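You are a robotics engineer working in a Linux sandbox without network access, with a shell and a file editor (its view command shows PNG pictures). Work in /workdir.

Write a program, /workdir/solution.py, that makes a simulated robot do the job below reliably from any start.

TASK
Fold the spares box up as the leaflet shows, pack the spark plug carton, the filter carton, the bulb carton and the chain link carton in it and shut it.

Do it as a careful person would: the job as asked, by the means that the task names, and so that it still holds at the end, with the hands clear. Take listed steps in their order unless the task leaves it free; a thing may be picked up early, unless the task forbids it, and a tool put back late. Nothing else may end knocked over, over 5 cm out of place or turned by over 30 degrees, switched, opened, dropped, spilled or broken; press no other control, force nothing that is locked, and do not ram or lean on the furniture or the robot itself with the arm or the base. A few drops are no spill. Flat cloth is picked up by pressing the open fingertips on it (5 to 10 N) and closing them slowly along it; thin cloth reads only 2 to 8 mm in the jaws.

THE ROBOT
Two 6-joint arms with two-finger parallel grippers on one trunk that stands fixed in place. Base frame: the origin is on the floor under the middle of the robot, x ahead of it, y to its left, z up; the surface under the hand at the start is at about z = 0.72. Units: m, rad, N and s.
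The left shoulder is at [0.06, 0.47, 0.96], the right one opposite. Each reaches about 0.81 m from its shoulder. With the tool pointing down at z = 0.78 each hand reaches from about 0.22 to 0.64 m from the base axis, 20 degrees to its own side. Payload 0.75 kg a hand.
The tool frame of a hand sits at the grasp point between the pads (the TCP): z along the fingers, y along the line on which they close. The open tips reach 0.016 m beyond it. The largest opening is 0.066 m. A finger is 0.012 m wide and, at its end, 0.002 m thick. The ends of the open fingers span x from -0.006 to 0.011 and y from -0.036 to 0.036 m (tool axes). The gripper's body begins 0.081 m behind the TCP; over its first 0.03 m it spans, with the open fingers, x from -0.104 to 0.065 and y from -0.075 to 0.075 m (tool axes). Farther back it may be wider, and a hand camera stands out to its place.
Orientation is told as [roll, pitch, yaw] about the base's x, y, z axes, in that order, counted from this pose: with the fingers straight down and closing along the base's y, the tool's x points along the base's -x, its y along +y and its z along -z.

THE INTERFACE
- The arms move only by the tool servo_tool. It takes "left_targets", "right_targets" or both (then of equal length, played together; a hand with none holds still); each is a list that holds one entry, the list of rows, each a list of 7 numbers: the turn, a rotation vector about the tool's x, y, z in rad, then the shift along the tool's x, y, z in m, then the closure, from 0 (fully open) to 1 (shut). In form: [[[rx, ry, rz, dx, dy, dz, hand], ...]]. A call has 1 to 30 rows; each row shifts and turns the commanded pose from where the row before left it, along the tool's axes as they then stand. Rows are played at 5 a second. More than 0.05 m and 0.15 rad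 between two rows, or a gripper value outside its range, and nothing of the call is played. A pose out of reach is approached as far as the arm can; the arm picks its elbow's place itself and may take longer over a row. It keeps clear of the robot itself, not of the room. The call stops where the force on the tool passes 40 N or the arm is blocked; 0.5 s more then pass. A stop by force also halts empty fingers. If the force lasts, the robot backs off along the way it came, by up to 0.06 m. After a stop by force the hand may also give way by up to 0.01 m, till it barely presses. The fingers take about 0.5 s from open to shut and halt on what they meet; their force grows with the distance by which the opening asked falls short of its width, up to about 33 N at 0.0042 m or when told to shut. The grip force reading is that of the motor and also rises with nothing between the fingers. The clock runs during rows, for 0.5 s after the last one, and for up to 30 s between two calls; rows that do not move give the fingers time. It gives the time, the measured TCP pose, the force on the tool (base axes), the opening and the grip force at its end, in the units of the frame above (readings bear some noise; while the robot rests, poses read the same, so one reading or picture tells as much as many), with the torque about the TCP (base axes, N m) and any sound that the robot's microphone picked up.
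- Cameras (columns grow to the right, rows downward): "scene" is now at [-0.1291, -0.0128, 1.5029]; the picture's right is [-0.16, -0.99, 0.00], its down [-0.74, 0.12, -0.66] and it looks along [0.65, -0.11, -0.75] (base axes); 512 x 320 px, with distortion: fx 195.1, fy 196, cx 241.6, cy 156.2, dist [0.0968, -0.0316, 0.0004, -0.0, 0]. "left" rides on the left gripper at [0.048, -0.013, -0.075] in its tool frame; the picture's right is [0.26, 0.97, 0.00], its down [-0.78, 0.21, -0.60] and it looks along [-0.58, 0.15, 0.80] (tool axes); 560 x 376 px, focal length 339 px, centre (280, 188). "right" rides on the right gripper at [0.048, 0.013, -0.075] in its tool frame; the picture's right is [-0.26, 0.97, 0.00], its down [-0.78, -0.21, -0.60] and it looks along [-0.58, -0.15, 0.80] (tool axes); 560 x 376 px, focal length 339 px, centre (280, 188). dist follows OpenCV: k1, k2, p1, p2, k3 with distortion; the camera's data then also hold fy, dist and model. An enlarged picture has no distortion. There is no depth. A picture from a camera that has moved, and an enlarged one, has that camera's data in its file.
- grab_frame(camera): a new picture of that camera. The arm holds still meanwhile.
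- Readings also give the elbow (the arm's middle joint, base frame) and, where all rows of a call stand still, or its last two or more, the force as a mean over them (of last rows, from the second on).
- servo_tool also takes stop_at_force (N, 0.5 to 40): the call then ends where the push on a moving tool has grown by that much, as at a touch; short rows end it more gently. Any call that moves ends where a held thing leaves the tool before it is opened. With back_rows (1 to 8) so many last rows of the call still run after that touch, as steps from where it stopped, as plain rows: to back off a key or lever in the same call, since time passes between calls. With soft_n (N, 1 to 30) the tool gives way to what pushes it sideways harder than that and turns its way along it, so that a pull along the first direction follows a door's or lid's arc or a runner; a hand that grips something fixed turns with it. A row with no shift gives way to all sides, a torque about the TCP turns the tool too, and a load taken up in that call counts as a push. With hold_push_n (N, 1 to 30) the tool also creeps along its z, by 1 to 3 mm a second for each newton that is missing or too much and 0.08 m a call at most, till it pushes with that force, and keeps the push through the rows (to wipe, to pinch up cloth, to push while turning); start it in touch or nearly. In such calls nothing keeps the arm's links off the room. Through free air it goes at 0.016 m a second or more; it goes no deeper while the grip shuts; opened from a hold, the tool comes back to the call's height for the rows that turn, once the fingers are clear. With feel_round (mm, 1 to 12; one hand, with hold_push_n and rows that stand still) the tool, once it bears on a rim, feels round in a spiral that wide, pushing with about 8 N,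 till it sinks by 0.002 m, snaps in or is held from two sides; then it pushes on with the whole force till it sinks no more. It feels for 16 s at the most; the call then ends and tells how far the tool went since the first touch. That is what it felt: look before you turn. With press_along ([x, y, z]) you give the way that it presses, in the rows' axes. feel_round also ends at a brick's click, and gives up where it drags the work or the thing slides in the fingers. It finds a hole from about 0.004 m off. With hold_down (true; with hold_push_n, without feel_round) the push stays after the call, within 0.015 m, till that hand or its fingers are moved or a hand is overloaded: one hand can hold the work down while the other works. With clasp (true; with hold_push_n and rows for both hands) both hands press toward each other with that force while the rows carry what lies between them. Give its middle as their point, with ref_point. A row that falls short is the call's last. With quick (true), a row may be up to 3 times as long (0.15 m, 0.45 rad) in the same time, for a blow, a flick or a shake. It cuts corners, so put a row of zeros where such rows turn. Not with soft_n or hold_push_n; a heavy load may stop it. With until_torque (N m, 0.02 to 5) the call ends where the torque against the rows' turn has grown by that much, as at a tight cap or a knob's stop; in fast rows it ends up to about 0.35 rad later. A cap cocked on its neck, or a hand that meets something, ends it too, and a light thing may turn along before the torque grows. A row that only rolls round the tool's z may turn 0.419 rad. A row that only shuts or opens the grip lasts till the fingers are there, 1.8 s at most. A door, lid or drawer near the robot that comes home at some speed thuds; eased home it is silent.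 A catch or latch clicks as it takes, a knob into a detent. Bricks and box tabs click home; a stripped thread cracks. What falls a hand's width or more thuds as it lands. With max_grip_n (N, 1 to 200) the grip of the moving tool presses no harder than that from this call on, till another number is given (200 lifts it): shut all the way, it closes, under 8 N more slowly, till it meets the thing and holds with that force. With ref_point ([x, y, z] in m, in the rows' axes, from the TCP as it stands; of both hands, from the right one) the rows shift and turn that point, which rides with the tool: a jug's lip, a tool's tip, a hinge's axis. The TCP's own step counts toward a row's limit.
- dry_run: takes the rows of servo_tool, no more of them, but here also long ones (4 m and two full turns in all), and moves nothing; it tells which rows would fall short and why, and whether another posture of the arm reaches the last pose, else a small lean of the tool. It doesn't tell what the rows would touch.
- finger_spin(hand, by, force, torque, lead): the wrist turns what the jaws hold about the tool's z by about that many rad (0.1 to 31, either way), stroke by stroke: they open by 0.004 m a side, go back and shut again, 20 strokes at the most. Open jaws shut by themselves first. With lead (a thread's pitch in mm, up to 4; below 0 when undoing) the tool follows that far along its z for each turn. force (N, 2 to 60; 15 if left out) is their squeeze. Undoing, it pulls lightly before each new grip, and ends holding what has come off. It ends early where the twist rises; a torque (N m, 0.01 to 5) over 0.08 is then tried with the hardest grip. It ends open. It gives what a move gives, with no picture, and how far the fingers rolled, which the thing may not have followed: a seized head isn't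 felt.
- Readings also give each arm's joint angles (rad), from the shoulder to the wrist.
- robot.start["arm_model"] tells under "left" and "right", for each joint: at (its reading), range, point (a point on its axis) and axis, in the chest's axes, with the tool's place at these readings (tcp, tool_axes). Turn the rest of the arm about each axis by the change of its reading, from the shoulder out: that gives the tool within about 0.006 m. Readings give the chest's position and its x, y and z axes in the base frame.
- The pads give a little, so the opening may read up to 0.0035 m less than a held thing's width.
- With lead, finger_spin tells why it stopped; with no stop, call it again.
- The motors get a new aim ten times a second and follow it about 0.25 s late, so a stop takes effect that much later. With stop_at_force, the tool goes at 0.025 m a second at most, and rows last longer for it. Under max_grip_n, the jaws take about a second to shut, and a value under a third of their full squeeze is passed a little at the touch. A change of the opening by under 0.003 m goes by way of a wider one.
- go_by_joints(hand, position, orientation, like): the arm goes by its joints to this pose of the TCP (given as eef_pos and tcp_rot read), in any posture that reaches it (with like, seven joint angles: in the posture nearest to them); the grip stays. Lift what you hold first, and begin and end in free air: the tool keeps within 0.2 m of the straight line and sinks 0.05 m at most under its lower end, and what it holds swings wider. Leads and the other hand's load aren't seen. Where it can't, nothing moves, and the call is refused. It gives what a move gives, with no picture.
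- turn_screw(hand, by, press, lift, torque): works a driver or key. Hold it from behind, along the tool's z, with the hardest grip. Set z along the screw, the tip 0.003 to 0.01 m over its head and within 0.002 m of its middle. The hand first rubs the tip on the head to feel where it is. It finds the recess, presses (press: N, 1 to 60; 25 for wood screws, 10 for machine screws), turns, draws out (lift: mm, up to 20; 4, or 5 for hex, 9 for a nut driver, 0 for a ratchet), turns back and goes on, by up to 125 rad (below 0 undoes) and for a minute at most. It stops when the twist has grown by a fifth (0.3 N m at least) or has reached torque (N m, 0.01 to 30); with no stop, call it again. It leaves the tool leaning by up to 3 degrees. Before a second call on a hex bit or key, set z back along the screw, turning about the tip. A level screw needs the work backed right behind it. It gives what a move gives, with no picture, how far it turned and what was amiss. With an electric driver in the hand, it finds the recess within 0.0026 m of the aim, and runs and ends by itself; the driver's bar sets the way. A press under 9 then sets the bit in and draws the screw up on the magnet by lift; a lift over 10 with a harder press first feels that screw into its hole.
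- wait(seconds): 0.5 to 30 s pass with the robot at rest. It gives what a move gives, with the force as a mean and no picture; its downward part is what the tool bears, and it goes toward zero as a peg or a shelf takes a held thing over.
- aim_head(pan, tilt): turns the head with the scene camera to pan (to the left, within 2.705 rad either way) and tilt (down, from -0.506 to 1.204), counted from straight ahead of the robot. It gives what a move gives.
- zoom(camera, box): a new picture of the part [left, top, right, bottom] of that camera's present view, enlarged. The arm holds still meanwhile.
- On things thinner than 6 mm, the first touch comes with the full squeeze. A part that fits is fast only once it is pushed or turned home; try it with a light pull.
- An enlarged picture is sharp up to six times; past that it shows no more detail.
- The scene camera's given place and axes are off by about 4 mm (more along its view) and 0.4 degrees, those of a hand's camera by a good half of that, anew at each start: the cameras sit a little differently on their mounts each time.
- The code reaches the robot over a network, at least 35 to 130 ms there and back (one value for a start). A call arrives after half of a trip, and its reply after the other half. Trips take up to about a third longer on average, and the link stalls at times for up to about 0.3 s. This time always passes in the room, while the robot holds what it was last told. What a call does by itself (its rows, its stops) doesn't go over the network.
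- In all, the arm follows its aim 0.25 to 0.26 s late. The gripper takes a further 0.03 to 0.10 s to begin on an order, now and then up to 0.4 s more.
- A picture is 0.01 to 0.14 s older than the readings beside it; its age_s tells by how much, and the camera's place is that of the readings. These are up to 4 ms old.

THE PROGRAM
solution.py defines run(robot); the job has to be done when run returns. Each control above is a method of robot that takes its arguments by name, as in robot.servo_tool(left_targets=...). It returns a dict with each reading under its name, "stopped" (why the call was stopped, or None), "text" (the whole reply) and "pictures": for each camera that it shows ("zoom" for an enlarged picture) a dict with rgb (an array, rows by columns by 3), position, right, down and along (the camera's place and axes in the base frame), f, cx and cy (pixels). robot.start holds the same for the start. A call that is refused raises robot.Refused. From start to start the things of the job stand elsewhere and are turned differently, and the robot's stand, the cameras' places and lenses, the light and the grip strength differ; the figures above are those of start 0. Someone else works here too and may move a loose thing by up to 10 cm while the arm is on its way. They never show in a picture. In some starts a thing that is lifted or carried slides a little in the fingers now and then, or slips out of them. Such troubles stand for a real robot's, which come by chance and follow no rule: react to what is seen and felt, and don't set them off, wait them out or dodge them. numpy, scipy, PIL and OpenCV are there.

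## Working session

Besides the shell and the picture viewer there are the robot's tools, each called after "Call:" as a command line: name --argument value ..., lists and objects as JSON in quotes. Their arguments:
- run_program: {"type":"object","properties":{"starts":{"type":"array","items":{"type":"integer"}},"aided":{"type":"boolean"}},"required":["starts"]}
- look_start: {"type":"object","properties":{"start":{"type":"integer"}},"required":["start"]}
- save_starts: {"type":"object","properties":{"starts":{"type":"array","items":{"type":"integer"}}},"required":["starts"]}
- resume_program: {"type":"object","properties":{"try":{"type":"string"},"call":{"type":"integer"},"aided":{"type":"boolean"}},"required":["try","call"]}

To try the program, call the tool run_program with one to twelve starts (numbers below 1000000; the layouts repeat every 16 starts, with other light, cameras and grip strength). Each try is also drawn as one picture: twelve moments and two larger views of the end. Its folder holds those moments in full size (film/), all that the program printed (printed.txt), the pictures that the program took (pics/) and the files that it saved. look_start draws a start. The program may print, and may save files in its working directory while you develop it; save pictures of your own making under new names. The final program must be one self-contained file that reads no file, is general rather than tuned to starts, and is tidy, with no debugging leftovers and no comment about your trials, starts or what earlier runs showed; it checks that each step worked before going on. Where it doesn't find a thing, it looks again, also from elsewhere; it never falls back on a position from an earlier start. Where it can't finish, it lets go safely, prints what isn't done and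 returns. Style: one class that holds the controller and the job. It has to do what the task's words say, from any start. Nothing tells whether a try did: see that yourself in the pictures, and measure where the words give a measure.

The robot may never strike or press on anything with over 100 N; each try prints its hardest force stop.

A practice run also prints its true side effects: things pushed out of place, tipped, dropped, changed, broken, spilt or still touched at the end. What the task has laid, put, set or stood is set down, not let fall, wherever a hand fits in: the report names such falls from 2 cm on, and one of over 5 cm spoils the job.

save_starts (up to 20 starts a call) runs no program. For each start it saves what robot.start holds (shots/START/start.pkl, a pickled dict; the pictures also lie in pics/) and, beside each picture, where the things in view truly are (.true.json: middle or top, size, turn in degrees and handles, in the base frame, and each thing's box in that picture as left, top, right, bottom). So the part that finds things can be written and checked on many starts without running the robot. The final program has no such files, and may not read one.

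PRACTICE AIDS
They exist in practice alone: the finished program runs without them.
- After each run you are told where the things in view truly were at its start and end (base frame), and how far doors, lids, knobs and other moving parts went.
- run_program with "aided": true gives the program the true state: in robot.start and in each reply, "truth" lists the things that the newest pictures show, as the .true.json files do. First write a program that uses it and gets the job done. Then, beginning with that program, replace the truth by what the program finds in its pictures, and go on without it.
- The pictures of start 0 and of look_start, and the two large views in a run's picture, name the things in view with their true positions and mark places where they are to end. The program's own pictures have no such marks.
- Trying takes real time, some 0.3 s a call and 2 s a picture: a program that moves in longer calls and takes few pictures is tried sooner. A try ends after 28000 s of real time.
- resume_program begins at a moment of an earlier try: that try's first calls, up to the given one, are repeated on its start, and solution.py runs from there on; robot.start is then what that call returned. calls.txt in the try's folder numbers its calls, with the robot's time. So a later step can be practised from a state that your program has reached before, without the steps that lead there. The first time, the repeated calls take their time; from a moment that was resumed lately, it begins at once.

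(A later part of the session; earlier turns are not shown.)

```bash
cd /workdir; cat src/common.py
```

```text
def G(p,R,w=OPEN,F=(0,0,0)): return Goal(pose(p,R),w,np.r_[F,0,0,0])
def survey(x,left=True):
    x.loud=False
    x.swing('left',pose([330,400,1000],hand_axes(90))); x.swing('right',pose([330,-580,1020],hand_axes(90)))
    sc=x.find_blank(); B=box_frame(x.estimate); x.tag='cal'
    V=[x.scene_view(carry(B,[0,30,0]),4.5)]
    b=bearing(B[:3,3]-SHOULDER['left'])
    if left:
        for r,db,cl,ln in ((470,0,90,0),(520,8,50,10),(500,-8,130,5)):
            p=SHOULDER['left']+[r*cos(b+db),r*sin(b+db),-70]
            x.go('left',G(p,hand_axes(b+cl,b+180,ln)),rest=1,speed=220); V.append(x.hand_view('left'))
        x.go('left',G([330,400,1000],hand_axes(90)),speed=220)
    for p,cl,tw,ln in (((0,20,170),0,90,10),((-20,30,150),50,180,20),((0,60,170),90,0,0),((40,30,150),130,0,20),((0,20,170),180,90,10)):
        try:
            x.go('right',x.at(p,hand_axes(cl-90,tw,ln),OPEN),rest=1,speed=220); V.append(x.hand_view('right'))
        except Trouble as e: print(e)
    E=x.calibrate(V); e=x.estimate
    print('place',e[:3],[round(float(np.median(abs(x.misfit([v],[k],e)))),2) for v,k in zip(V,E)])
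    x.loud=True
def ang(x,n): return x.robot.truth.get('spares box '+n,{'now':30})['now']
SN={1:'right',-1:'left'}
def back(x,d,up,w=None,a='right'):
    g=x.goal[a]; return Goal(pose([0,0,up],np.eye(3))@g.pose@pose([0,0,-d],np.eye(3)),g.opening if w is None else w,0*g.wrench)
def st(x,a='right'): return 'w %.1f g %.0f Fz %.0f dz %.1f |'%(x.opening(a),x.reply[a+'_gripper_force'],x.reply[a+'_ft_force'][2],(x.tip(a)-x.goal[a].pose)[2,3])

def goal_at(frame,point,axes,opening,finger=0.,press=0.):
    axes=frame[:3,:3]@axes; lever=finger*axes[:,1]; force=np.array([0,0,-press])
    return Goal(pose(carry(frame,point)-lever,axes),opening,np.r_[force,np.cross(lever,force)])
def crease(name,along):
    p=PANELS[name]; u=p.outward; o=p.hinge*np.abs(u)+np.abs(u[[1,0,2]])*along+[0,0,CARD/2]
    return pose(o,about([0,0,1],bearing(u)))
def place(B,gs,flip):
    return [Goal(B@g.pose@pose([0,0,0],turn_z(np.pi*flip)),g.opening,(g.wrench.reshape(2,3)@B[:3,:3].T).ravel()) for g in gs]
def margin(arm,gs):
    m=[]
    for g in gs:
        q=solve_arm(arm,g.pose)
        if q is None or q[4]<0: q=solve_arm(arm,g.pose,np.pi*np.sign(-q[3])) if q is not None else None
        if q is None: return -999
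        m.append(min(body_gap(hand_cloud(g))-20,100*(q[4]-.25),100*(2.2-abs(q[3])),100*(3.05-abs(q[5])),50*(q[2]-.4)))
    return min(m)
def start(x,gs,arm='right'):
    B=box_frame(x.estimate); m=[margin(arm,place(B,gs,f)) for f in (0,1)]; x.flip[arm]=int(np.argmax(m))
    if max(m)<0: raise Trouble('cannot %s'%m)
    x.travel(arm,place(B,gs,x.flip[arm])[0])
def do(x,gs,arm='right',**k):
    if not x.go(arm,*place(box_frame(x.estimate),gs,x.flip[arm]),**k) and len(gs)>1: raise Trouble('stopped')
def C(F,u,w,lean,opening,finger=0.,press=0.): return goal_at(F,[u,0,w],hand_axes(0,180,lean),opening,finger,press)
def A(F,a,r,lean,opening,up=0,press=0.): return C(F,r*cos(a),r*sin(a)+up,lean,opening,0,press)
def real(x): return bool(x.reply['text'])
def slit(x,s):
    F=crease(('side',s),86)
    land=[C(F,57,110,-8,60,30),C(F,57,14,-8,60,30)]
    slide=[C(F,57,-1.4,-8,60,30),C(F,57,-1.4,-8,60,30,5),C(F,44,-1.4,-8,60,30,5),C(F,-13,.4,-2,60,-30,10),C(F,-13,.4,-2,60,-30,19)]
    shut=[C(F,2.4,.4,-2,34,-21.5,18)]; roll=[C(F,2.4,.4,20,34,-21.5,16),C(F,2.4,1.4,53,34,-21.5,10)]
    off=[C(F,2.4,2.4,53,60,-30),C(F,-2,30,45,66,-33),C(F,-2,100,0,66,-33)]
    for k in range(3):
        start(x,land+slide+roll+off); do(x,land); do(x,slide,speed=50); do(x,shut,rest=3); a=st(x)
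        if x.opening('right')>37 or not real(x): break
        x.go('right',back(x,0,100)); x.peek('miss '+a,upd=True)
    else: raise Trouble('slit')
    do(x,roll,speed=50); do(x,off,speed=100); x.peek('slit done '+a,upd=True)
def T(F,a,r,lean,w,press=0,du=0): return C(F,r*cos(a)+1.4*sin(a)+du,r*sin(a)-1.4*cos(a),lean,w,w/2,press)
def fold(x,name,along,a0,a1,length,hold=10,out=35,top=132,dz=0):
    F=crease(name,along); g=max(a0,90-out); rest=.62*a1-4.3; r=length-14
    come=[A(F,a0,length+10,g-90,40,80+dz),A(F,a0,length-2,g-90,40,18+dz),A(F,a0,length-10,g-90,40,dz)]
    shut=[A(F,(a0+g)/2,r,g-90,22,dz),A(F,g,r,g-90,0,dz)]
    roll=[A(F,a,r,a-90,0,0,3) for a in np.linspace(g,top,6)]
    push=[T(F,top,r,top-90,8,5),T(F,top+4,r,top-100,20,7),T(F,top+8,r,top-112,32,8),T(F,(top+8+a1)/2,r,12,32,8),T(F,a1,r,3,32,8)]
    off=[T(F,135,r,3,32,2),T(F,115,r,3,32),T(F,rest,r,0,32,0,8),T(F,rest,r+70,0,32,0,10)]
    start(x,come+shut+roll+push+off); do(x,come,speed=100); do(x,shut,speed=50,rest=3); a=st(x)
    if real(x) and not 1<x.opening('right')<8: x.peek(a); raise Trouble('grip')
    do(x,roll,speed=60); x.peek('rolled '+a+st(x),F[:3,3]); do(x,push,speed=60,rest=1); x.hold('right',hold); x.peek('pushed '+st(x),F[:3,3]); do(x,off,speed=70); x.peek('released',F[:3,3],upd=True)
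def shift(x,gs,target,arm='right',speed=80,lift=0):
    e=x.estimate.copy(); P=[]
    for p in np.linspace(e[PLACE],target,int(abs(e[2]-target[2])/10)+2): e[PLACE]=p; P+=place(pose([0,0,lift],np.eye(3))@box_frame(e),gs[-1:],x.flip[arm])
    x.go(arm,*P,speed=speed); x.estimate[PLACE]=target
def start2(x,gs,target,arm='right'):
    e=x.estimate.copy(); e[PLACE]=target; D=np.linalg.inv(box_frame(x.estimate))@box_frame(e); e[PLACE]=(e[PLACE]+x.estimate[PLACE])/2
    start(x,gs+place(D,gs,0)+place(np.linalg.inv(box_frame(x.estimate))@box_frame(e),gs,0),arm)
def drag(x,xy):
    I=np.eye(4); g=lambda z,F: goal_at(I,[-30,-30,z],hand_axes(0),66,0,F); t=np.r_[xy,x.estimate[2]]
    start2(x,[g(110,0),g(2,10)],t); do(x,[g(15,0)]); do(x,[g(2,0),g(2,10)],speed=50); shift(x,[g(2,10)],t); do(x,[g(110,0)]); x.peek('dragged',upd=True)
def relocate(x,point,closing,target,top=110,lift=2):
    I=np.eye(4); g=lambda z,w: goal_at(I,[*point,z],hand_axes(closing),w)
    start2(x,[g(top,40),g(20,40)],target); do(x,[g(20,40)]); do(x,[g(20,0)],rest=3); a=st(x); shift(x,[g(20,0)],target,lift=lift); do(x,[g(20,0),g(20,36),g(20,36),g(top,36)]); x.peek('moved '+a,upd=True)
def ear(x,s,e,hold=12,end=143,press=24,extra=20):
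    out=np.array([0,e,0.]); inn=np.array([-s,0,0.]); H=np.array([s*86.6,e*68.4,0]); I=np.eye(4)
    n=lambda p:-cos(p)*inn+sin(p)*out; An=H+43*(sin(end)*inn+cos(end)*out)-1.5*n(end)
    g=lambda p,w,z,F,t=6: goal_at(I,An+[0,0,z],hand_axes(bearing(n(p)),bearing(-n(p)),t),w,-w/2,F)
    come=[g(44,66,110,0),g(44,66,14,0)]; down=[g(44,66,2,0),g(44,66,2,press)]; end+=extra
    sweep=[g(p,w,2,press,t) for p,w,t in zip(np.linspace(44,end,20),[66,66,66,66,66,62,58,54,50,46,42,38,34,30,26,22,18,14,9,4],[6]*14+[5,4,4,3,2,2])]
    off=[g(end-5,24,2,12),g(end-15,46,2,12),g(end-30,66,2,12),g(end-30,66,4,0),g(end-30,66,110,0)]
    start(x,come+sweep+off); do(x,come); do(x,down,speed=50); do(x,sweep,speed=80,rest=1); x.hold('right',hold); x.peek('pinched '+st(x),H); do(x,off,speed=100); x.peek('ear done',upd=True)
def chain(L,a):
    t=np.cumsum(a); return (np.array(L)*cos(t)).sum(),(np.array(L)*sin(t)).sum(),t[-1]
def front_up(x,inward=60):
    F=crease('front',0); r=31; l=-54; d=101-r
    def Lw(a,w,dz=0): return C(F,101*cos(a)+d*sin(l),101*sin(a)-d*cos(l)-1.4+dz,l,w,w/2)
    come=[C(F,48,110,-10,66,-33),C(F,48,8,-20,66,-33),C(F,30,6,l,66,-33),Lw(0,66,-7)]
    shut=[Lw(a,d*np.tan(np.radians(36-a))+3) for a in (0,9,18,27)]+[A(F,36,r,l,0)]
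    roll=[A(F,a,r,a-90,0,0,3) for a in (40,60,75,92)]
    off=[A(F,75,r,-15,0),A(F,58,r,-32,0),A(F,52,r+2,-38,24),A(F,52,115,-38,30),A(F,52,115,0,30,40)]
    start(x,come+shut+roll+off); do(x,come,speed=100); x.peek('front at',F[:3,3]); do(x,shut,speed=40,rest=3); x.peek('front grip '+st(x),F[:3,3]); do(x,roll[:2],speed=60)
    shift(x,roll[:2],x.estimate[PLACE]+np.r_[box_frame(x.estimate)[:2,1]*inward,0]); do(x,roll[2:],speed=60); x.hold('right',10); x.peek('front up '+st(x),F[:3,3]); do(x,off,speed=90); x.peek('front released',upd=True)
def front_roll(x,a0,top=66):
    F=crease('front',0); r=32; L=[48,6.9,r]
    def H(a,w,dr=0,up=0,P=0): u,z,t=chain([48,6.9,r+dr],a); return C(F,u,z+up,t-90,w,0,P)
    def Tp(a,l,w,f,P=6,du=0): u,z,t=chain(L,a); return C(F,u+1.4*sin(t)+du,z-1.4*cos(t),l,w,f*w/2,P)
    h=(top+2)/2; come=[H((a0,0,0),44,30,30),H((a0,0,0),44,22),H((a0,0,0),44)]; shut=[H((a0,0,0),0)]
    roll=[H(a,0,0,0,3) for a in ((70,5,5),(86,12,12),(88,24,24),(88,h,h))]
    push=[Tp((88,h+1,h+1),top,10,1,5,-1),Tp((88,h+3,h+3),top-10,24,1,6,-2),Tp((88,h+6,h+6),top-25,28,1,7,-3),Tp((88,44,44),15,24,1,7,-4),Tp((88,46,46),-12,18,1,7,-5)]
    swap=[Tp((88,46,46),-12,9,1,7,-5),Tp((88,46,46),-12,0,1,7,-5),Tp((88,46,46),14,0,1,7,-5)]+[Tp((88,46,46),14,w,-1,7,-6) for w in (8,16,24,32,40,48,56)]
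    down=[Tp((88,52,52),6,56,-1,7,-7),Tp((88,58,58),0,48,-1,7,-7),Tp((89,64,64),0,36,-1,7,-7)]
    pinch=[Tp((90,a,a),0,w,-1,P,-7) for a,w,P in ((68,32,6),(72,28,5),(76,24,4),(80,20,3),(84,16,2),(87,12,1),(90,7,0))]
    off=[C(F,-10,19,0,30),C(F,-10,110,0,30)]
    start(x,come+roll+push+swap+down+pinch+off); do(x,come,speed=100); do(x,shut,rest=3); a=st(x)
    if real(x) and not 1<x.opening('right')<8: x.peek(a); raise Trouble('grip')
    for n,g in (('roll',roll),('push',push),('swap',swap),('down',down),('pinch',pinch)):
        do(x,g,speed=55,rest=1); x.peek(n+' '+st(x),F[:3,3]+[0,0,30],7)
    do(x,off); x.peek('front done',upd=True)
def hinged(name,a):
    p=PANELS[name]; R=about([p.outward[1],-p.outward[0],0],a); return pose(p.hinge-R@p.hinge,R)
def pitch(x,top,rest,hold=10):
    F=crease('front',0); M=lambda w,z: C(F,-3.5,z,0,w); P=lambda a,w=0,z=22: place(hinged('back',-a),[M(w,z)],0)[0]
    up=[P(a) for a in np.linspace(0,top,int(top/10)+2)]
    start(x,[M(40,110)]+up); do(x,[M(40,22)]); do(x,[M(0,22)],rest=3); a=st(x); do(x,up,speed=80); x.hold('right',hold); x.peek('pitched '+a+st(x),(0,70,30),4)
    do(x,up[::-1],speed=80); do(x,[M(40,22),M(40,22),M(40,110)]); x.peek('pitch done',(0,70,30),4,upd=True)
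def solve_all(arm, tips):
    axes = tips[..., :3, :3]
    wrist = tips[..., :3, 3] - axes @ (TIP + [0, 0, HAND]) - SHOULDER[arm]
    bend = np.arccos(np.clip(((wrist ** 2).sum(-1) - UPPER_ARM ** 2 - FOREARM ** 2) / (2 * UPPER_ARM * FOREARM), -1, 1))
    waist = np.arctan2(wrist[..., 1], wrist[..., 0])
    pitch = (np.arctan2(np.hypot(wrist[..., 0], wrist[..., 1]), wrist[..., 2]) + bend - np.arctan2(FOREARM * np.sin(bend), UPPER_ARM + FOREARM * np.cos(bend)))
    c, s, cp, sp = (f(a)[..., None] for a in (waist, pitch) for f in (np.cos, np.sin))
    out, y = c * axes[..., 0, :] + s * axes[..., 1, :], c * axes[..., 1, :] - s * axes[..., 0, :]
    x, z = cp * out - sp * axes[..., 2, :], sp * out + cp * axes[..., 2, :]
    return np.stack([waist, pitch - bend - UPPER_ARM_SKEW, bend + UPPER_ARM_SKEW, np.arctan2(y[..., 2], x[..., 2]), np.arccos(np.clip(z[..., 2], -1, 1)), np.arctan2(z[..., 1], -z[..., 0])], -1)
def edge(x,name,along,L,b,top=146,a1=0,d=12,l=-50,hold=12):
    F=crease(name,along); Fb=hinged('back',b)@F; r=L-d; g=90+l
    def Lw(a,w,dz=0,dd=0): return C(Fb,L*cos(a)+(d-dd)*sin(l),L*sin(a)-(d-dd)*cos(l)-1.4+dz,l,w,w/2)
    come=[Lw(0,36,90,35),Lw(0,36,-2,35),Lw(0,36,-10,6)]
    shut=[Lw(a,d*np.tan(np.radians(g-a))+k) for a,k in ((0,14),(0,4),(g/2,3))]+[A(Fb,g,r,l,0)]
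    roll=[A(F,a,r,a-90,0,0,3) for a in np.linspace(g+8,top,7)]
    push=[T(F,top,r,top-90,10,7),T(F,top+4,r,45,14,8),T(F,top+10,r,30,18,9),T(F,top+16,r,15,20,9),T(F,a1,r,-3,20,11)] if a1 else []
    rest=.62*(a1 or top)-4.3
    if a1: off=[T(F,150,r,0,30,3),T(F,135,r,0,30,0,6),T(F,115,r,0,40,0,14),T(F,90,r+15,0,50,0,14),T(F,90,r+90,0,50,0,14)]
    else: off=[A(F,a,r,a-90,0) for a in np.linspace(top,rest,4)[1:]]+[A(Fb,rest,r,rest-90,0),A(Fb,rest,r,rest-90,30),A(Fb,rest,r,rest-90,30),A(Fb,rest,r+70,rest-90,30)]
    if x is None: return come+shut+roll+push+off
    start(x,come+shut+roll+push+off); do(x,come,speed=100); do(x,shut,speed=40,rest=3); x.peek('edge grip '+st(x),Fb[:3,3])
    if real(x) and not 1<x.opening('right')<8: raise Trouble('grip')
    do(x,roll,speed=60)
    if a1: x.peek('rolled '+st(x),F[:3,3]); do(x,push,speed=55,rest=1)
    x.hold('right',hold); x.peek('held '+st(x),F[:3,3]); do(x,off,speed=70); x.peek('released',(0,120,20),3.5,upd=True)
def pitch(x,top,hold=12,press=5):
    F=crease('front',0); M=lambda w,z: C(F,-3.5,z,0,w); P=lambda a,p: place(hinged('back',-a),[M(0,22)],0)[0]._replace(wrench=np.r_[0,0,-p,0,0,0.])
    up=[P(a,press) for a in np.linspace(0,top,int(top/10)+2)]
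    if x is None: return [M(40,110)]+up
    start(x,[M(40,110)]+up); do(x,[M(40,22)]); do(x,[M(0,22)],rest=3); a=st(x); do(x,up,speed=80); x.hold('right',hold); x.peek('pitched '+a+st(x),(0,70,30),3.5)
    do(x,[g._replace(wrench=g.wrench/2) for g in up[::-1]],speed=80); do(x,[M(40,22),M(40,22),M(40,110)]); x.peek('pitch done',(0,70,30),3.5,upd=True)
def close(x,b0,c0,s=1,d=35,hold=20):
    Lf=lambda b1,b2: hinged('back',b1)@hinged('lid',b2)@crease('tuck',80*s)
    def H(b1,b2,w=0,P=0,u=-d): return C(Lf(b1,b2),u,19,-90,w,0,P)
    def Ap(b1,b2,l,w,P): return C(Lf(b1,b2),-d,-1.4,l-b1-b2,w,w/2,P)
    come=[H(b0,c0,66,0,90),H(b0,c0,66)]; roll=[H(*b,0,2) for b in ((b0+8,c0),(66,14),(80,20),(87,27),(90,35),(90,51))]
    push=[Ap(90,51,51,44,1),Ap(90,52,46,54,1),Ap(90,55,32,66,1),Ap(90,62,18,66,1),Ap(90,72,5,66,1),Ap(90,80,0,66,1),Ap(90,91,-6,66,6)]
    off=[Ap(90,85,-6,66,0),Ap(90,75,-6,66,0),Ap(90,62,-6,66,0)]
    if x is None: return come+roll+push+off
    start(x,come+roll+push+off); do(x,come,speed=100); do(x,[H(b0,c0)],rest=3); x.peek('lid grip '+st(x),(0,70,60),3.5)
    for g in (roll,push[:3],push[3:5],push[5:]):
        if real(x) and (x.opening('right')<37 or (x.tip('right')-x.goal['right'].pose)[2,3]>8): raise Trouble('grip')
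        do(x,g,speed=60); x.peek('lid '+st(x),(0,0,80),4.5)
    x.hold('right',hold)
    for g in off: do(x,[g],speed=40,rest=4); x.peek('lid left',(0,0,80),4.5)
def raise_lid(x,b=4.5):
    Ff=crease('front',0); Lp=lambda z,P: C(Ff,-61,z,-20,0,0,P); F=crease('back',0)
    Lo=lambda r,a,dz=0: C(F,r*cos(a),r*sin(a)+dz,-55,66,33)
    come=[Lo(215,1,110),Lo(215,1,2),Lo(169,1)]; up=[Lo(r,a) for r,a in ((169,4),(168,20),(166,35),(160,50),(154,65),(150,80),(150,97))]
    off=[Lo(150,80),Lo(152,65),Lo(156,50),Lo(160,33),Lo(230,27),Lo(260,35)]
    start(x,come+up+off); start(x,[Lp(120,0),Lp(1.4,12)],'left'); do(x,[Lp(15,0)],'left'); do(x,[Lp(1.4,0),Lp(1.4,10)],'left',speed=50)
    do(x,come,speed=100); x.peek('under '+st(x,'left'),(0,110,30),3); do(x,up,speed=90); x.hold('right',8); x.peek('raised '+st(x),(0,70,80),3)
    do(x,off,speed=100); do(x,[Lp(120,0)],'left'); x.peek('raise done',(0,70,50),3,upd=True)
def shut(x,b,t=105,r=22):
    Ff=crease('front',0); F=crease('back',0); Lf=lambda b2: hinged('back',89)@hinged('lid',b2)@crease('tuck',0)
    S=lambda u,z,l=-48,w=0: C(Ff,u,z,l,w); Up=lambda r,a,z=0,l=-55: C(F,r*cos(a),r*sin(a)+z,l,66,-33)
    def Bp(b2,t,l,w=None,du=0):
        u,z=r*cos(t)+1.4*sin(t),r*sin(t)-1.4*cos(t); w=w or (z+1.4)/sin(l+91-b2); return C(Lf(b2),u+du,z,l-89-b2,w,-w/2)
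    def Ap(b2,l,w,P=0): return C(Lf(b2),-26,-1.4,l-89-b2,w,w/2,P)
    stop=[S(25,110),S(25,25),S(5,25)]; come=[Up(260,b-4),Up(165,b-7)]
    sweep=[Up(165,b),Up(160,60),Up(150,80),Up(140,96),Up(75,120,48,-52),Up(60,137,48,-48),C(F,2,31,-45,66,33)]
    to=[S(35,25),S(45,80,-30,56),Bp(58,58,22,56,15)]; fold=[Bp(58,58,22,52),Bp(60,75,22,46),Bp(62,90,22,40),Bp(64,t,22)]
    down=[Bp(71,t,28),Bp(78,t,34)]; home=[Ap(79,20,44),Ap(79,15,60),Ap(92,15,60,8)]
    start(x,come+sweep); start(x,stop+to+fold+down+home,'left'); do(x,stop,'left',speed=100); do(x,come,speed=100)
    def pk(n): x.peek(n+' '+st(x)+st(x,'left'),(0,0,60),4.5)
    do(x,sweep[:4],speed=80); pk('swept'); do(x,sweep[4:],speed=60); pk('straddle')
    if real(x) and ang(x,'lid')<48: raise Trouble('sweep')
    for n,g in (('to',to),('fold',fold),('down',down),('home',home)): do(x,g,'left',speed=60,rest=1); pk(n)
    x.hold('left',15); do(x,[C(F,30,60,-45,66,33),C(F,60,150,-45,66,33)])
    for g in (Ap(85,15,60),Ap(72,15,60),Ap(55,15,60)): do(x,[g],'left',speed=40,rest=3); pk('left')
    x.hold('left',28); x.go('left',x.goal['left']); pk('later')
```

```bash
cd /workdir; cat src/c_vision.py; cat tools/mock.py tools/resume.py tools/show.py tools/where.py tools/ov.py tools/calls.py tools/end.py tools/top.py
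```

```text
    # ---- Seeing ----

    def view(self, camera, picture):
        axes = np.stack([picture['right'], picture['down'], picture['along']], 1)
        place = pose(1000 * np.array(picture['position']), Rotation.from_matrix(axes).as_matrix())
        if camera != 'scene':
            place = np.linalg.inv(self.read_tcp(camera)) @ place
        return View(camera, np.asarray(picture['rgb'], np.float32), picture['f'],
                    np.array([picture['cx'], picture['cy']]) - 0.5,
                    {arm: self.read_joints(arm) for arm in ARMS}, place)

    def hand_view(self, arm):
        return self.view(arm, self.robot.grab_frame(camera=arm)['pictures'][arm])

    def scene_view(self, point, zoom):
        """An enlarged scene picture round a point."""
        scene, size = self.scene, self.scene['size']
        ray = np.asarray(point) / 1000 - scene['position']
        flat = np.array([ray @ scene['right'], ray @ scene['down']]) / (ray @ scene['along'])
        flat *= 1 + scene['dist'][0] * (flat @ flat) + scene['dist'][1] * (flat @ flat) ** 2
        half = size / (2 * zoom)
        middle = np.clip(flat * [scene['f'], scene['fy']] + [scene['cx'], scene['cy']], half, size - half)
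        box = np.r_[middle - half, middle + half].tolist()
        return self.view('scene', self.robot.zoom(camera='scene', box=box)['pictures']['zoom'])

    def top_view(self, view, low, high, height, cell):
        """The picture laid on a level plane; rows run along x and columns along y."""
        x, y = np.meshgrid(np.arange(low[0], high[0], cell), np.arange(low[1], high[1], cell), indexing='ij')
        points = np.stack([x, y, np.full_like(x, BENCH_Z + height)], -1)
        return sample(view.rgb, project(view, camera_pose(view, self.estimate), points))

    def match_blank(self, view, middle, reach, yaws):
        """Best match of the flat blank's outline near a place: its score and x, y, yaw."""
        cell, radius = 3.0, 104
        low = np.asarray(middle) - reach - radius * cell
        top = cv2.GaussianBlur(self.top_view(view, low, 2 * np.asarray(middle) - low, CARD, cell), (3, 3), 0.7)
        gx, gy = (np.nan_to_num(np.gradient(np.log(top + 20), axis=k)) for k in (0, 1))
        energy = (gx * gx + gy * gy).sum(2) + 0.01
        field = np.dstack([(gx * gx - gy * gy).sum(2) / energy, (2 * gx * gy).sum(2) / energy])
        field = cv2.GaussianBlur(field.astype(np.float32), (0, 0), 0.8)
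        cut = MARK_BEYOND < 0
        best = (-1.0, None)
        for yaw in yaws:
            cells = np.round(MARK_POINT[cut] @ about([0, 0, 1], yaw).T / cell).astype(int) + radius
            twice = 2 * (bearing(MARK_NORMAL[cut].T) + yaw)
            template = np.zeros((2 * radius + 1, 2 * radius + 1, 2), np.float32)
            template[cells[:, 0], cells[:, 1]] = np.stack([cos(twice), sin(twice)], 1)
            scores = cv2.matchTemplate(field, template, cv2.TM_CCORR) / cut.sum()
            if scores.max() > best[0]:
                best = scores.max(), np.r_[low + cell * (np.array(np.unravel_index(scores.argmax(), scores.shape))
                                                         + radius), yaw]
        return best

    def seen_marks(self, view, estimate):
        """The edge marks that a view should show: their numbers, blank places, pixels and pixel normals."""
        frames, camera = panel_frames(estimate), camera_pose(view, estimate)
        eyes = np.einsum('nji,nj->ni', frames[:, :3, :3], camera[:3, 3] - frames[:, :3, 3])
        facing = np.sign(eyes[:, 2] - CARD / 2)
        bent = np.einsum('ni,ni->n', frames[MARK_OWNER, :3, 2], frames[MARK_BEYOND, :3, 2]) < 0.8
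        numbers = np.flatnonzero((MARK_BEYOND < 0) | bent)
        owners = MARK_OWNER[numbers]
        local = MARK_POINT[numbers] + np.outer(facing[owners], [0, 0, CARD / 2])
        points = on_panels(frames, owners, local)
        seen = np.abs(unit(eyes[owners] - local)[:, 2]) > 0.1
        for k, panel in enumerate(PANELS.values()):
            there = (points - frames[k, :3, 3]) @ frames[k, :3, :3]
            behind = np.flatnonzero(seen & (facing[k] * (there[:, 2] - CARD / 2) < 0) & (MARK_BEYOND[numbers] != k))
            ray = eyes[k] - there[behind]
            seen[behind] = ~within(panel.outline, there[behind] + ray * (CARD / 2 - there[behind, 2:]) / ray[:, 2:])
        pixels = project(view, camera, points)
        seen &= ((pixels > 4) & (pixels < np.array(view.rgb.shape[1::-1]) - 5)).all(1)
        numbers, owners, local, pixels = numbers[seen], owners[seen], local[seen], pixels[seen]
        along, out = (project(view, camera, on_panels(frames, owners, local + way)) - pixels
                      for way in (np.cross(MARK_NORMAL[numbers], [0, 0, 1]), MARK_NORMAL[numbers]))
        normals = unit(along[:, ::-1] * [1, -1] + 1e-9)
        return numbers, local, pixels, normals * np.sign((normals * out).sum(1))[:, None]

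    def find_edges(self, view, estimate, reach):
        """Look for an edge up to `reach` pixels either side of each mark."""
        numbers, local, pixels, normals = self.seen_marks(view, estimate)
        if not len(numbers):
            return numbers, local, pixels, normals
        offsets = np.arange(-reach - 1.5, reach + 1.6, 0.5)
        profile = np.log(sample(view.rgb, pixels[:, None] + offsets[:, None] * normals[:, None]) + 60)
        change = profile[:, 2:] - profile[:, :-2]
        inside = np.isfinite(change).all((1, 2))
        change = np.nan_to_num(change)
        away = (change[..., 0] < 0) | (change[..., 2] > 2 * change[..., 0])
        strength = np.linalg.norm(change, axis=2) * away
        rows, peak = np.arange(len(numbers)), 1 + strength[:, 1:-1].argmax(1)
        before, top, after = (strength[rows, peak + k] for k in (-1, 0, 1))
        shift = offsets[peak + 1] + np.clip((before - after) / np.minimum(4 * (before - 2 * top + after), -1e-6), -0.5, 0.5)
        good = inside & (top > 0.06)
        return numbers[good], local[good], (pixels + shift[:, None] * normals)[good], normals[good]

    @staticmethod
    def misfit(views, edges, estimate):
        frames = panel_frames(estimate)
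        return np.concatenate([
            ((project(view, camera_pose(view, estimate), on_panels(frames, MARK_OWNER[numbers], local)) - pixels)
             * normals).sum(1) for view, (numbers, local, pixels, normals) in zip(views, edges)])

    def adjust(self, views, edges, estimate, prior, spread, scale):
        """Robust least squares on the entries of the estimate that have a spread."""
        free = np.flatnonzero(spread)
        estimate = estimate.copy()
        for _ in range(2):
            misfit = self.misfit(views, edges, estimate)
            slopes = np.stack([(self.misfit(views, edges, estimate + np.eye(ESTIMATE_SIZE)[k] * spread[k] * 1e-3)
                                - misfit) / 1e-3 for k in free], 1)
            off, step = (estimate - prior)[free] / spread[free], np.zeros(len(free))
            for _ in range(6):
                weighted = slopes.T * (0.4 / max(scale, 1) ** 2 / (1 + ((misfit + slopes @ step) / scale) ** 2))
                step = -np.linalg.solve(weighted @ slopes + np.eye(len(free)), weighted @ misfit + off)
            estimate[free] += step * spread[free]
        return estimate

    def fit(self, views, prior, spread, reaches=(8, 5, 3, 2)):
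        estimate = prior
        for reach in reaches:
            edges = [self.find_edges(view, estimate, reach) for view in views]
            estimate = self.adjust(views, edges, estimate, prior, spread, reach / 4)
        return estimate, edges

    def blank_edges(self, view):
        """The flat blank's edges in a view whose camera may be far from where it is thought to be."""
        guess, spread = self.estimate.copy(), np.zeros(ESTIMATE_SIZE)
        guess[PLACE] = self.match_blank(view, guess[:2], 36, guess[2] + np.arange(-8, 8.1, 1))[1]
        spread[MOUNT[view.camera]] = [0.05] * 3 + [10] * 3
        return self.fit([view], guess, spread, (12, 8, 5, 3, 2))[1][0]

    def find_blank(self):
        """Find the flat blank with the scene camera."""
        view = self.scene_view([380, -180, BENCH_Z], 2.6)
        score, self.estimate[PLACE] = self.match_blank(view, [380, -180], 230, np.arange(0, 360, 2.0))
        return score

    def calibrate(self, views):
        """Work out joint offsets, camera mounts and the blank's place from views of the flat blank."""
        edges = [self.blank_edges(view) for view in views]
        prior, spread = np.zeros(ESTIMATE_SIZE), np.zeros(ESTIMATE_SIZE)
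        prior[PLACE], spread[PLACE] = self.estimate[PLACE], [30, 30, 5]
        spread[MOUNT['scene']] = [0.007] * 3 + [4, 4, 8]
        for arm in ARMS:
            spread[OFFSETS[arm]] = [0.005, 0.005, 0.007, 0.03, 0.03, 0.04]
            spread[MOUNT[arm]] = [0.004] * 3 + [2.2] * 3
        for scale in (20, 4, 1, 0.5):
            self.estimate = self.adjust(views, edges, self.estimate, prior, spread, scale)
        return edges

"""Kinematic stand-in for the robot: checks reach and row sizes of solution.py offline."""
import sys,runpy,json,glob,pickle,io,contextlib,os; sys.path.insert(0,'src')
from lib import *
class Mock:
    class Refused(Exception): pass
    def __init__(s,n):
        s.start=pickle.load(open(f'shots/{n}/start.pkl','rb')); b=BoxPacker(s); s.T={a:b.read_tcp(a) for a in ARMS}; s.g={a:0 for a in ARMS}
        tr={}
        for f in glob.glob(f'shots/{n}/pics/*.true.json'):
            for t in json.load(open(f))['things']: tr[t['name']]=t
        s.tr=tr; s.truth=list(tr.values()); s.start['truth']=s.truth; s.t=0; s.qs={a:[b.read_joints(a)] for a in ARMS}
    def rep(s):
        r=dict(s.start,text='',pictures={})
        for a in ARMS:
            T=s.T[a]; q=s.qs[a][-1]*([-1,1,1,-1,1,-1] if a=='left' else 1)
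            r[a+'_eef_pos']=T[:3,3]/1000; r[a+'_tcp_rot']=Rotation.from_matrix(T[:3,:3]@hand_axes(90)).as_euler('xyz'); r[a+'_opening']=max(.002,(1-s.g[a])*.066); r[a+'_mean force']=r[a+'_ft_force']=[0,0,0]
            r[a+'_joint angles']=np.insert(q,2,0)
        return r
    def add(s,a):
        q=solve_arm(a,s.T[a]@pose(TIP,np.eye(3)),s.qs[a][-1][3])
        if q is not None: s.qs[a].append(q)
    def go_by_joints(s,hand,position,orientation):
        s.T[hand]=pose(1000*np.array(position),Rotation.from_euler('xyz',orientation).as_matrix()@hand_axes(90)); s.add(hand); return s.rep()
    def servo_tool(s,**k):
        for a in ARMS:
            R=k.get(a+'_targets',[[]])[0]; assert len(R)<=30
            for r in R:
                assert np.linalg.norm(r[:3])<=.15 and np.linalg.norm(r[3:6])<=.05 and 0<=r[6]<=1,r
                s.T[a]=s.T[a]@pose(1000*np.array(r[3:6]),turn(r[:3])); s.g[a]=r[6]; s.add(a)
        s.t+=.5+.2*max(len(k.get(a+'_targets',[[]])[0]) for a in ARMS)
        return s.rep()
    def wait(s,**k): return s.rep()
    dry_run=wait
    def grab_frame(s,camera,**k): return dict(pictures={camera:s.start['pictures'][camera],'zoom':s.start['pictures'][camera]},truth=s.truth)
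    zoom=grab_frame
if __name__=='__main__':
    time.sleep=lambda t:setattr(m,'t',m.t+t); m=Mock(int(sys.argv[1])); o=io.StringIO(); g=runpy.run_path('solution.py'); os.chdir('tmp'); D=g['Dev']
    def fb(s): b=m.tr['spares box']; s.estimate[:3]=[1000*b['centre'][0],1000*b['centre'][1],b['yaw']]; return 1
    D.find_blank=fb; D.calibrate=lambda s,v:[]; D.save=lambda s:0
    if g['STATE']:
        d=pickle.loads(__import__('base64').b64decode(g['STATE'])); m.T=dict(d[0]['sent']); m.qs={a:[d[0]['aim'][a]] for a in ARMS}; m.truth=list(d[1].values())
    try:
        with contextlib.redirect_stdout(o): g['run'](m)
    except Exception:
        import traceback; print(o.getvalue()[-300:]); print("\n".join(l[:150] for l in traceback.format_exc().split("\n")[3:] if "File" in l or l[:1]!=" "))
    print('t',m.t,[l for l in o.getvalue().split('\n') if 'cannot' in l])
    for a in ARMS:
        q=np.array(m.qs[a]); print(a,np.round(q.min(0),2).tolist(),np.round(q.max(0),2).tolist())
import sys,glob,pickle,base64
S=None
if sys.argv[1]!='none':
    M=pickle.load(open(glob.glob('runs/'+sys.argv[1]+'*')[0]+'/log.pkl','rb'))['marks']; S=base64.b64encode(M[int(sys.argv[2])]).decode()
open('src/state.py','w').write('STATE=%r\n'%S)
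"""show.py FROM TO [cols] [scale] [run] : montage of logged views with call numbers FROM..TO (or a comma list as FROM, TO=0)"""
import sys,pickle,glob; sys.path.insert(0,'src')
from lib import *
from PIL import Image
a=sys.argv[1:]+[None]*3; R=glob.glob('runs/'+a[4]+'*')[0] if a[4] else sorted(glob.glob('runs/*'))[-1]; cols=int(a[2] or 3); sc=float(a[3] or .8)
L=pickle.load(open(R+'/log.pkl','rb'))['views']
pick=[int(k) for k in a[0].split(',')] if a[1]=='0' else range(int(a[0]),int(a[1])+1)
W,H=int(512*sc),int(320*sc); out=[]
for e in L:
    if e['n'] in pick:
        im=cv2.resize(e['view'][1],(W,H),interpolation=cv2.INTER_AREA if sc<1 else cv2.INTER_CUBIC); t='%d %s'%(e['n'],e['tag'])
        cv2.putText(im,t,(3,14),0,.5,(0,0,0),3); cv2.putText(im,t,(3,14),0,.5,(255,255,0),1); out.append(im)
out+=[0*out[0]]*(-len(out)%cols)
Image.fromarray(np.vstack([np.hstack(out[i:i+cols]) for i in range(0,len(out),cols)])).save('tmp/m.png'); print(R)
"""where.py LAYOUT 'expr;expr' [lid] : feasible box poses for op goal lists"""
import sys; sys.path.insert(0,'src')
from lib import *
exec(open('src/common.py').read())
W={15:(589,(568,10)),6:(474,(392,158))}[int(sys.argv[1])]; n=np.array([.7146,-.6995,0]); LF=pose([*W[1],720],about([0,0,1],43.7))
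P=np.array([(x,y,a) for x in range(220,600,20) for y in range(-520,60,20) for a in range(-40,300,10)],float)
B=np.array([box_frame(p) for p in P])
def leaf(p): return block_gap((p-LF[:3,3])@LF[:3,:3],[0,-190,0],[420,0,265]).min(-1)
out=np.array([(s*x,y,0) for s in (1,-1) for x,y in ((90,-75),(90,0),(90,70),(90,160),(122,170),(122,230),(70,292),(0,292),(0,-75))])
mv=lambda B,p: np.einsum('nij,mj->nmi',B[:,:3,:3],np.array(p,float))+B[:,None,:3,3]
def ok(gs,lid):
    sup=[(s*70,y,0) for s in (1,-1) for y in ((10,250) if lid else (-60,60))]; d=mv(B,sup)@n; m=np.minimum(W[0]-d.max(1),d.min(1)-W[0]+400); m=np.minimum(m,leaf(mv(B,out))-20)
    R=[]
    for f in (0,1):
        G=place(np.eye(4),gs,f); q=solve_all('right',B[:,None]@np.array([g.pose for g in G]))
        e=np.minimum(m,100*np.minimum(q-[-3,-1.8,.5,-2.2,.3,-3],[3,1.2,2.9,2.2,2.1,3]-q).min((1,2))); k=np.flatnonzero(e>0)
        if len(k): c=mv(B[k],np.vstack([hand_cloud(g)[::2] for g in G])); e[k]=np.minimum(e[k],np.minimum(body_gap(c)-22,leaf(c)-20))
        R.append(e)
    return np.max(R,0)
for ex in sys.argv[2].split(';'):
    e=ok(eval(ex),'edge' in ex or 'pitch' in ex); print(ex,(e>5).sum())
    print('  ',' '.join('%d:(%d,%d)%d/%d'%(a,*P[k][e[k].argmax()][:2],e[k].max(),(e[k]>5).sum()) for a in range(-40,300,20) for k in [P[:,2]==a] if e[k].max()>5))
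import sys,pickle,glob; sys.path.insert(0,'src'); sys.path.insert(0,'tools')
from mock import *
from PIL import Image
np.set_printoptions(precision=1, suppress=True, linewidth=200)
def load(run):
    L=pickle.load(open(glob.glob('runs/'+run+'*')[0]+'/log.pkl','rb'))
    for e in L['views']: v=View(*e['view']); e['view']=v._replace(rgb=v.rgb.astype('f'))
    return L
def draw(v,est,sc=2,w=None):
    im=cv2.resize(v.rgb.astype('uint8'),None,fx=sc,fy=sc,interpolation=cv2.INTER_CUBIC); C=camera_pose(v,est)
    px=lambda P:np.clip((project(v,C,P)+.5)*sc*16-8,-1e6,1e6).astype(np.int32)
    for F,p in zip(panel_frames(est),PANELS.values()):
        for a,b in zip(p.outline,np.roll(p.outline,1,0)):
            P=carry(F,np.linspace(a,b,12)+[0,0,1.4]); P=P[(P-C[:3,3])@C[:3,2]>10]
            if len(P)>1: cv2.polylines(im,[px(P)],False,(0,80,255),1,cv2.LINE_AA,4)
    for a in (w or {}):
        T=tip_pose(a,v.joints[a]+est[OFFSETS[a]])
        for s in (1,-1): cv2.polylines(im,[px(carry(T,[[-5,s*w[a]/2,0],[5,s*w[a]/2,0],[5,s*(w[a]/2+2),0],[-5,s*(w[a]/2+2),0]]))],True,(0,255,0),1,cv2.LINE_AA,4)
    return im
"""calls.py RUN FROM TO: tracking errors of logged servo calls"""
import sys; sys.path.insert(0,'tools')
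from ov import *
L=pickle.load(open(glob.glob('runs/'+sys.argv[1]+'*')[0]+'/log.pkl','rb')); e=L['est']
for c in L['calls']:
    if int(sys.argv[2])<=c['n']<=int(sys.argv[3]):
      for a in c['arms']:
        m=-1 if a=='left' else 1; r=c['r']; q=np.array(r[a+'_joint angles'])[[0,1,3,4,5,6]]*[m,1,1,m,1,m]+e[OFFSETS[a]]; g=c['goal'][a]
        print(c['n'],a[0],'q',c['aim'][a],'dq',np.round(1000*(q-c['aim'][a])).astype(int),'tr',c['trend'][a].round().astype(int),'err',(tip_pose(a,q)-g[0])[:3,3],'F',r[a+'_ft_force'],-g[2][2],'w %.1f'%(1000*r[a+'_opening']))
import sys,glob
from PIL import Image
R=glob.glob('runs/'+sys.argv[1]+'*')[0] if sys.argv[1:] else sorted(glob.glob('runs/*'))[-1]
im=Image.open(R+'/film.png'); im.crop((0,600,1280,1000)).save('tmp/m.png')
import sys; sys.path.insert(0,'tools')
from ov import *
L=load(sys.argv[1]); b=BoxPacker(Mock(0)); b.estimate=L['est']; v=[e for e in L['views'] if e['n']==int(sys.argv[2])][0]['view']
t=np.nan_to_num(b.top_view(v,[150,-700],[800,250],0,1))[::-1,::-1].astype('uint8').copy()
for x in range(200,800,100):
    for y in range(-600,300,100): cv2.circle(t,(249-y,799-x),2,(0,255,0),-1); cv2.putText(t,'%d,%d'%(x/100,y/100),(252-y,799-x),0,.35,(0,255,0))
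Image.fromarray(t).save('tmp/m.png')
```

```bash
cd /workdir; ls runs | tail -12; ls start0/pics shots/15 shots/15/pics; cat shots/15/pics/*scene.true.json | head -c 3500
```

```text
029_start15
030_start15
031_start15
032_start15
033_start15
034_start15
035_start15
036_start15
037_start15
038_start15
039_start15
040_start15
shots/15:
pics
start.pkl

shots/15/pics:
000_left.json
000_left.png
000_left.true.json
000_right.json
000_right.png
000_right.true.json
000_scene.json
000_scene.png
000_scene.true.json

start0/pics:
000_left.json
000_left.png
000_right.json
000_right.png
000_scene.json
000_scene.png
{"time_s": 0.0, "things": [{"name": "spares box", "centre": [0.487, -0.185, 0.721], "size": [0.173, 0.143, 0.003], "yaw": 144.0, "tilt": 0, "foot_top_z": [0.72, 0.723], "box": [233, 163, 287, 209]}, {"name": "spark plug carton", "centre": [0.494, 0.061, 0.731], "size": [0.085, 0.024, 0.022], "yaw": -153.0, "tilt": 0, "foot_top_z": [0.72, 0.742], "box": [186, 179, 204, 201]}, {"name": "spares box inside", "top": [0.486, -0.187, 0.723], "size": [0.146, 0.106], "yaw": 144.0}, {"name": "filter carton", "centre": [0.563, 0.143, 0.731], "size": [0.06, 0.032, 0.022], "yaw": 45.0, "tilt": 0, "foot_top_z": [0.72, 0.742], "box": [163, 170, 181, 185]}, {"name": "bulb carton", "centre": [0.716, 0.28, 0.73], "size": [0.045, 0.028, 0.02], "yaw": 124.0, "tilt": 0, "foot_top_z": [0.72, 0.74], "box": [132, 148, 146, 160]}, {"name": "chain link carton", "centre": [0.64, 0.278, 0.729], "size": [0.04, 0.03, 0.018], "yaw": 122.0, "tilt": 0, "foot_top_z": [0.72, 0.738], "box": [130, 162, 144, 173]}, {"name": "spares box right side", "centre": [0.398, -0.12, 0.721], "moves": "turns", "axis": [0.59, 0.81, 0.0], "pivot": [0.417, -0.134, 0.721], "now": 0.0, "shut_open": [90.0, 0.0], "box": [227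, 193, 268, 219]}, {"name": "spares box right back ear", "centre": [0.342, -0.197, 0.721], "handles": [[0.333, -0.216, 0.721]], "moves": "turns", "axis": [-0.81, 0.59, 0.0], "pivot": [0.357, -0.174, 0.721], "now": 0.0, "shut_open": [90.0, 0.0], "box": [263, 210, 283, 224]}, {"name": "spares box right front ear", "centre": [0.456, -0.042, 0.721], "handles": [[0.473, -0.026, 0.721]], "moves": "turns", "axis": [0.81, -0.59, 0.0], "pivot": [0.438, -0.065, 0.721], "now": -0.0, "shut_open": [90.0, 0.0], "box": [215, 188, 234, 203]}, {"name": "spares box right lid wing", "centre": [0.294, -0.279, 0.721], "handles": [[0.276, -0.279, 0.721]], "moves": "turns", "axis": [0.59, 0.81, 0.0], "pivot": [0.31, -0.287, 0.721], "now": 0.0, "shut_open": [90.0, 0.0], "box": [284, 215, 320, 238]}, {"name": "spares box back wall", "centre": [0.43, -0.263, 0.721], "moves": "turns", "axis": [-0.81, 0.59, 0.0], "pivot": [0.444, -0.243, 0.721], "now": -0.0, "shut_open": [90.0, 0.0], "box": [270, 175, 299, 215]}, {"name": "spares box front wall", "centre": [0.544, -0.108, 0.721], "moves": "turns", "axis": [0.81, -0.59, 0.0], "pivot": [0.529, -0.128, 0.721], "now": -0.0, "shut_open": [90.0, 0.0], "box": [222, 160, 254, 193]}, {"name": "spares box wall top", "centre": [0.56, -0.086, 0.721], "moves": "turns", "axis": [0.81, -0.59, 0.0], "pivot": [0.558, -0.089, 0.721], "now": -0.0, "shut_open": [90.0, 0.0], "box": [221, 162, 240, 188]}, {"name": "spares box lid", "centre": [0.376, -0.335, 0.721], "moves": "turns", "axis": [-0.81, 0.59, 0.0], "pivot": [0.416, -0.282, 0.721], "now": -0.0, "shut_open": [90.0, 0.0], "box": [283, 180, 335, 231]}, {"name": "spares box inner wall", "centre": [0.576, -0.065, 0.721], "handles": [[0.585, -0.052, 0.721]], "moves": "turns", "axis": [0.81, -0.59, 0.0], "pivot": [0.562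, -0.084, 0.721], "now": -0.0, "shut_open": [90.0, 0.0], "box": [210, 155, 240, 188]}, {"name": "spares box left side", "centre": [0.576, -0.251, 0.721], "moves": "turns", "axis": [-0.59, -0.81, 0.0], "pivot": [0.557, -0.237, 0.721], "now": 0.0, "shut_open": [90.0, 0.0], "box": [254, 156, 290, 175]}]}
```

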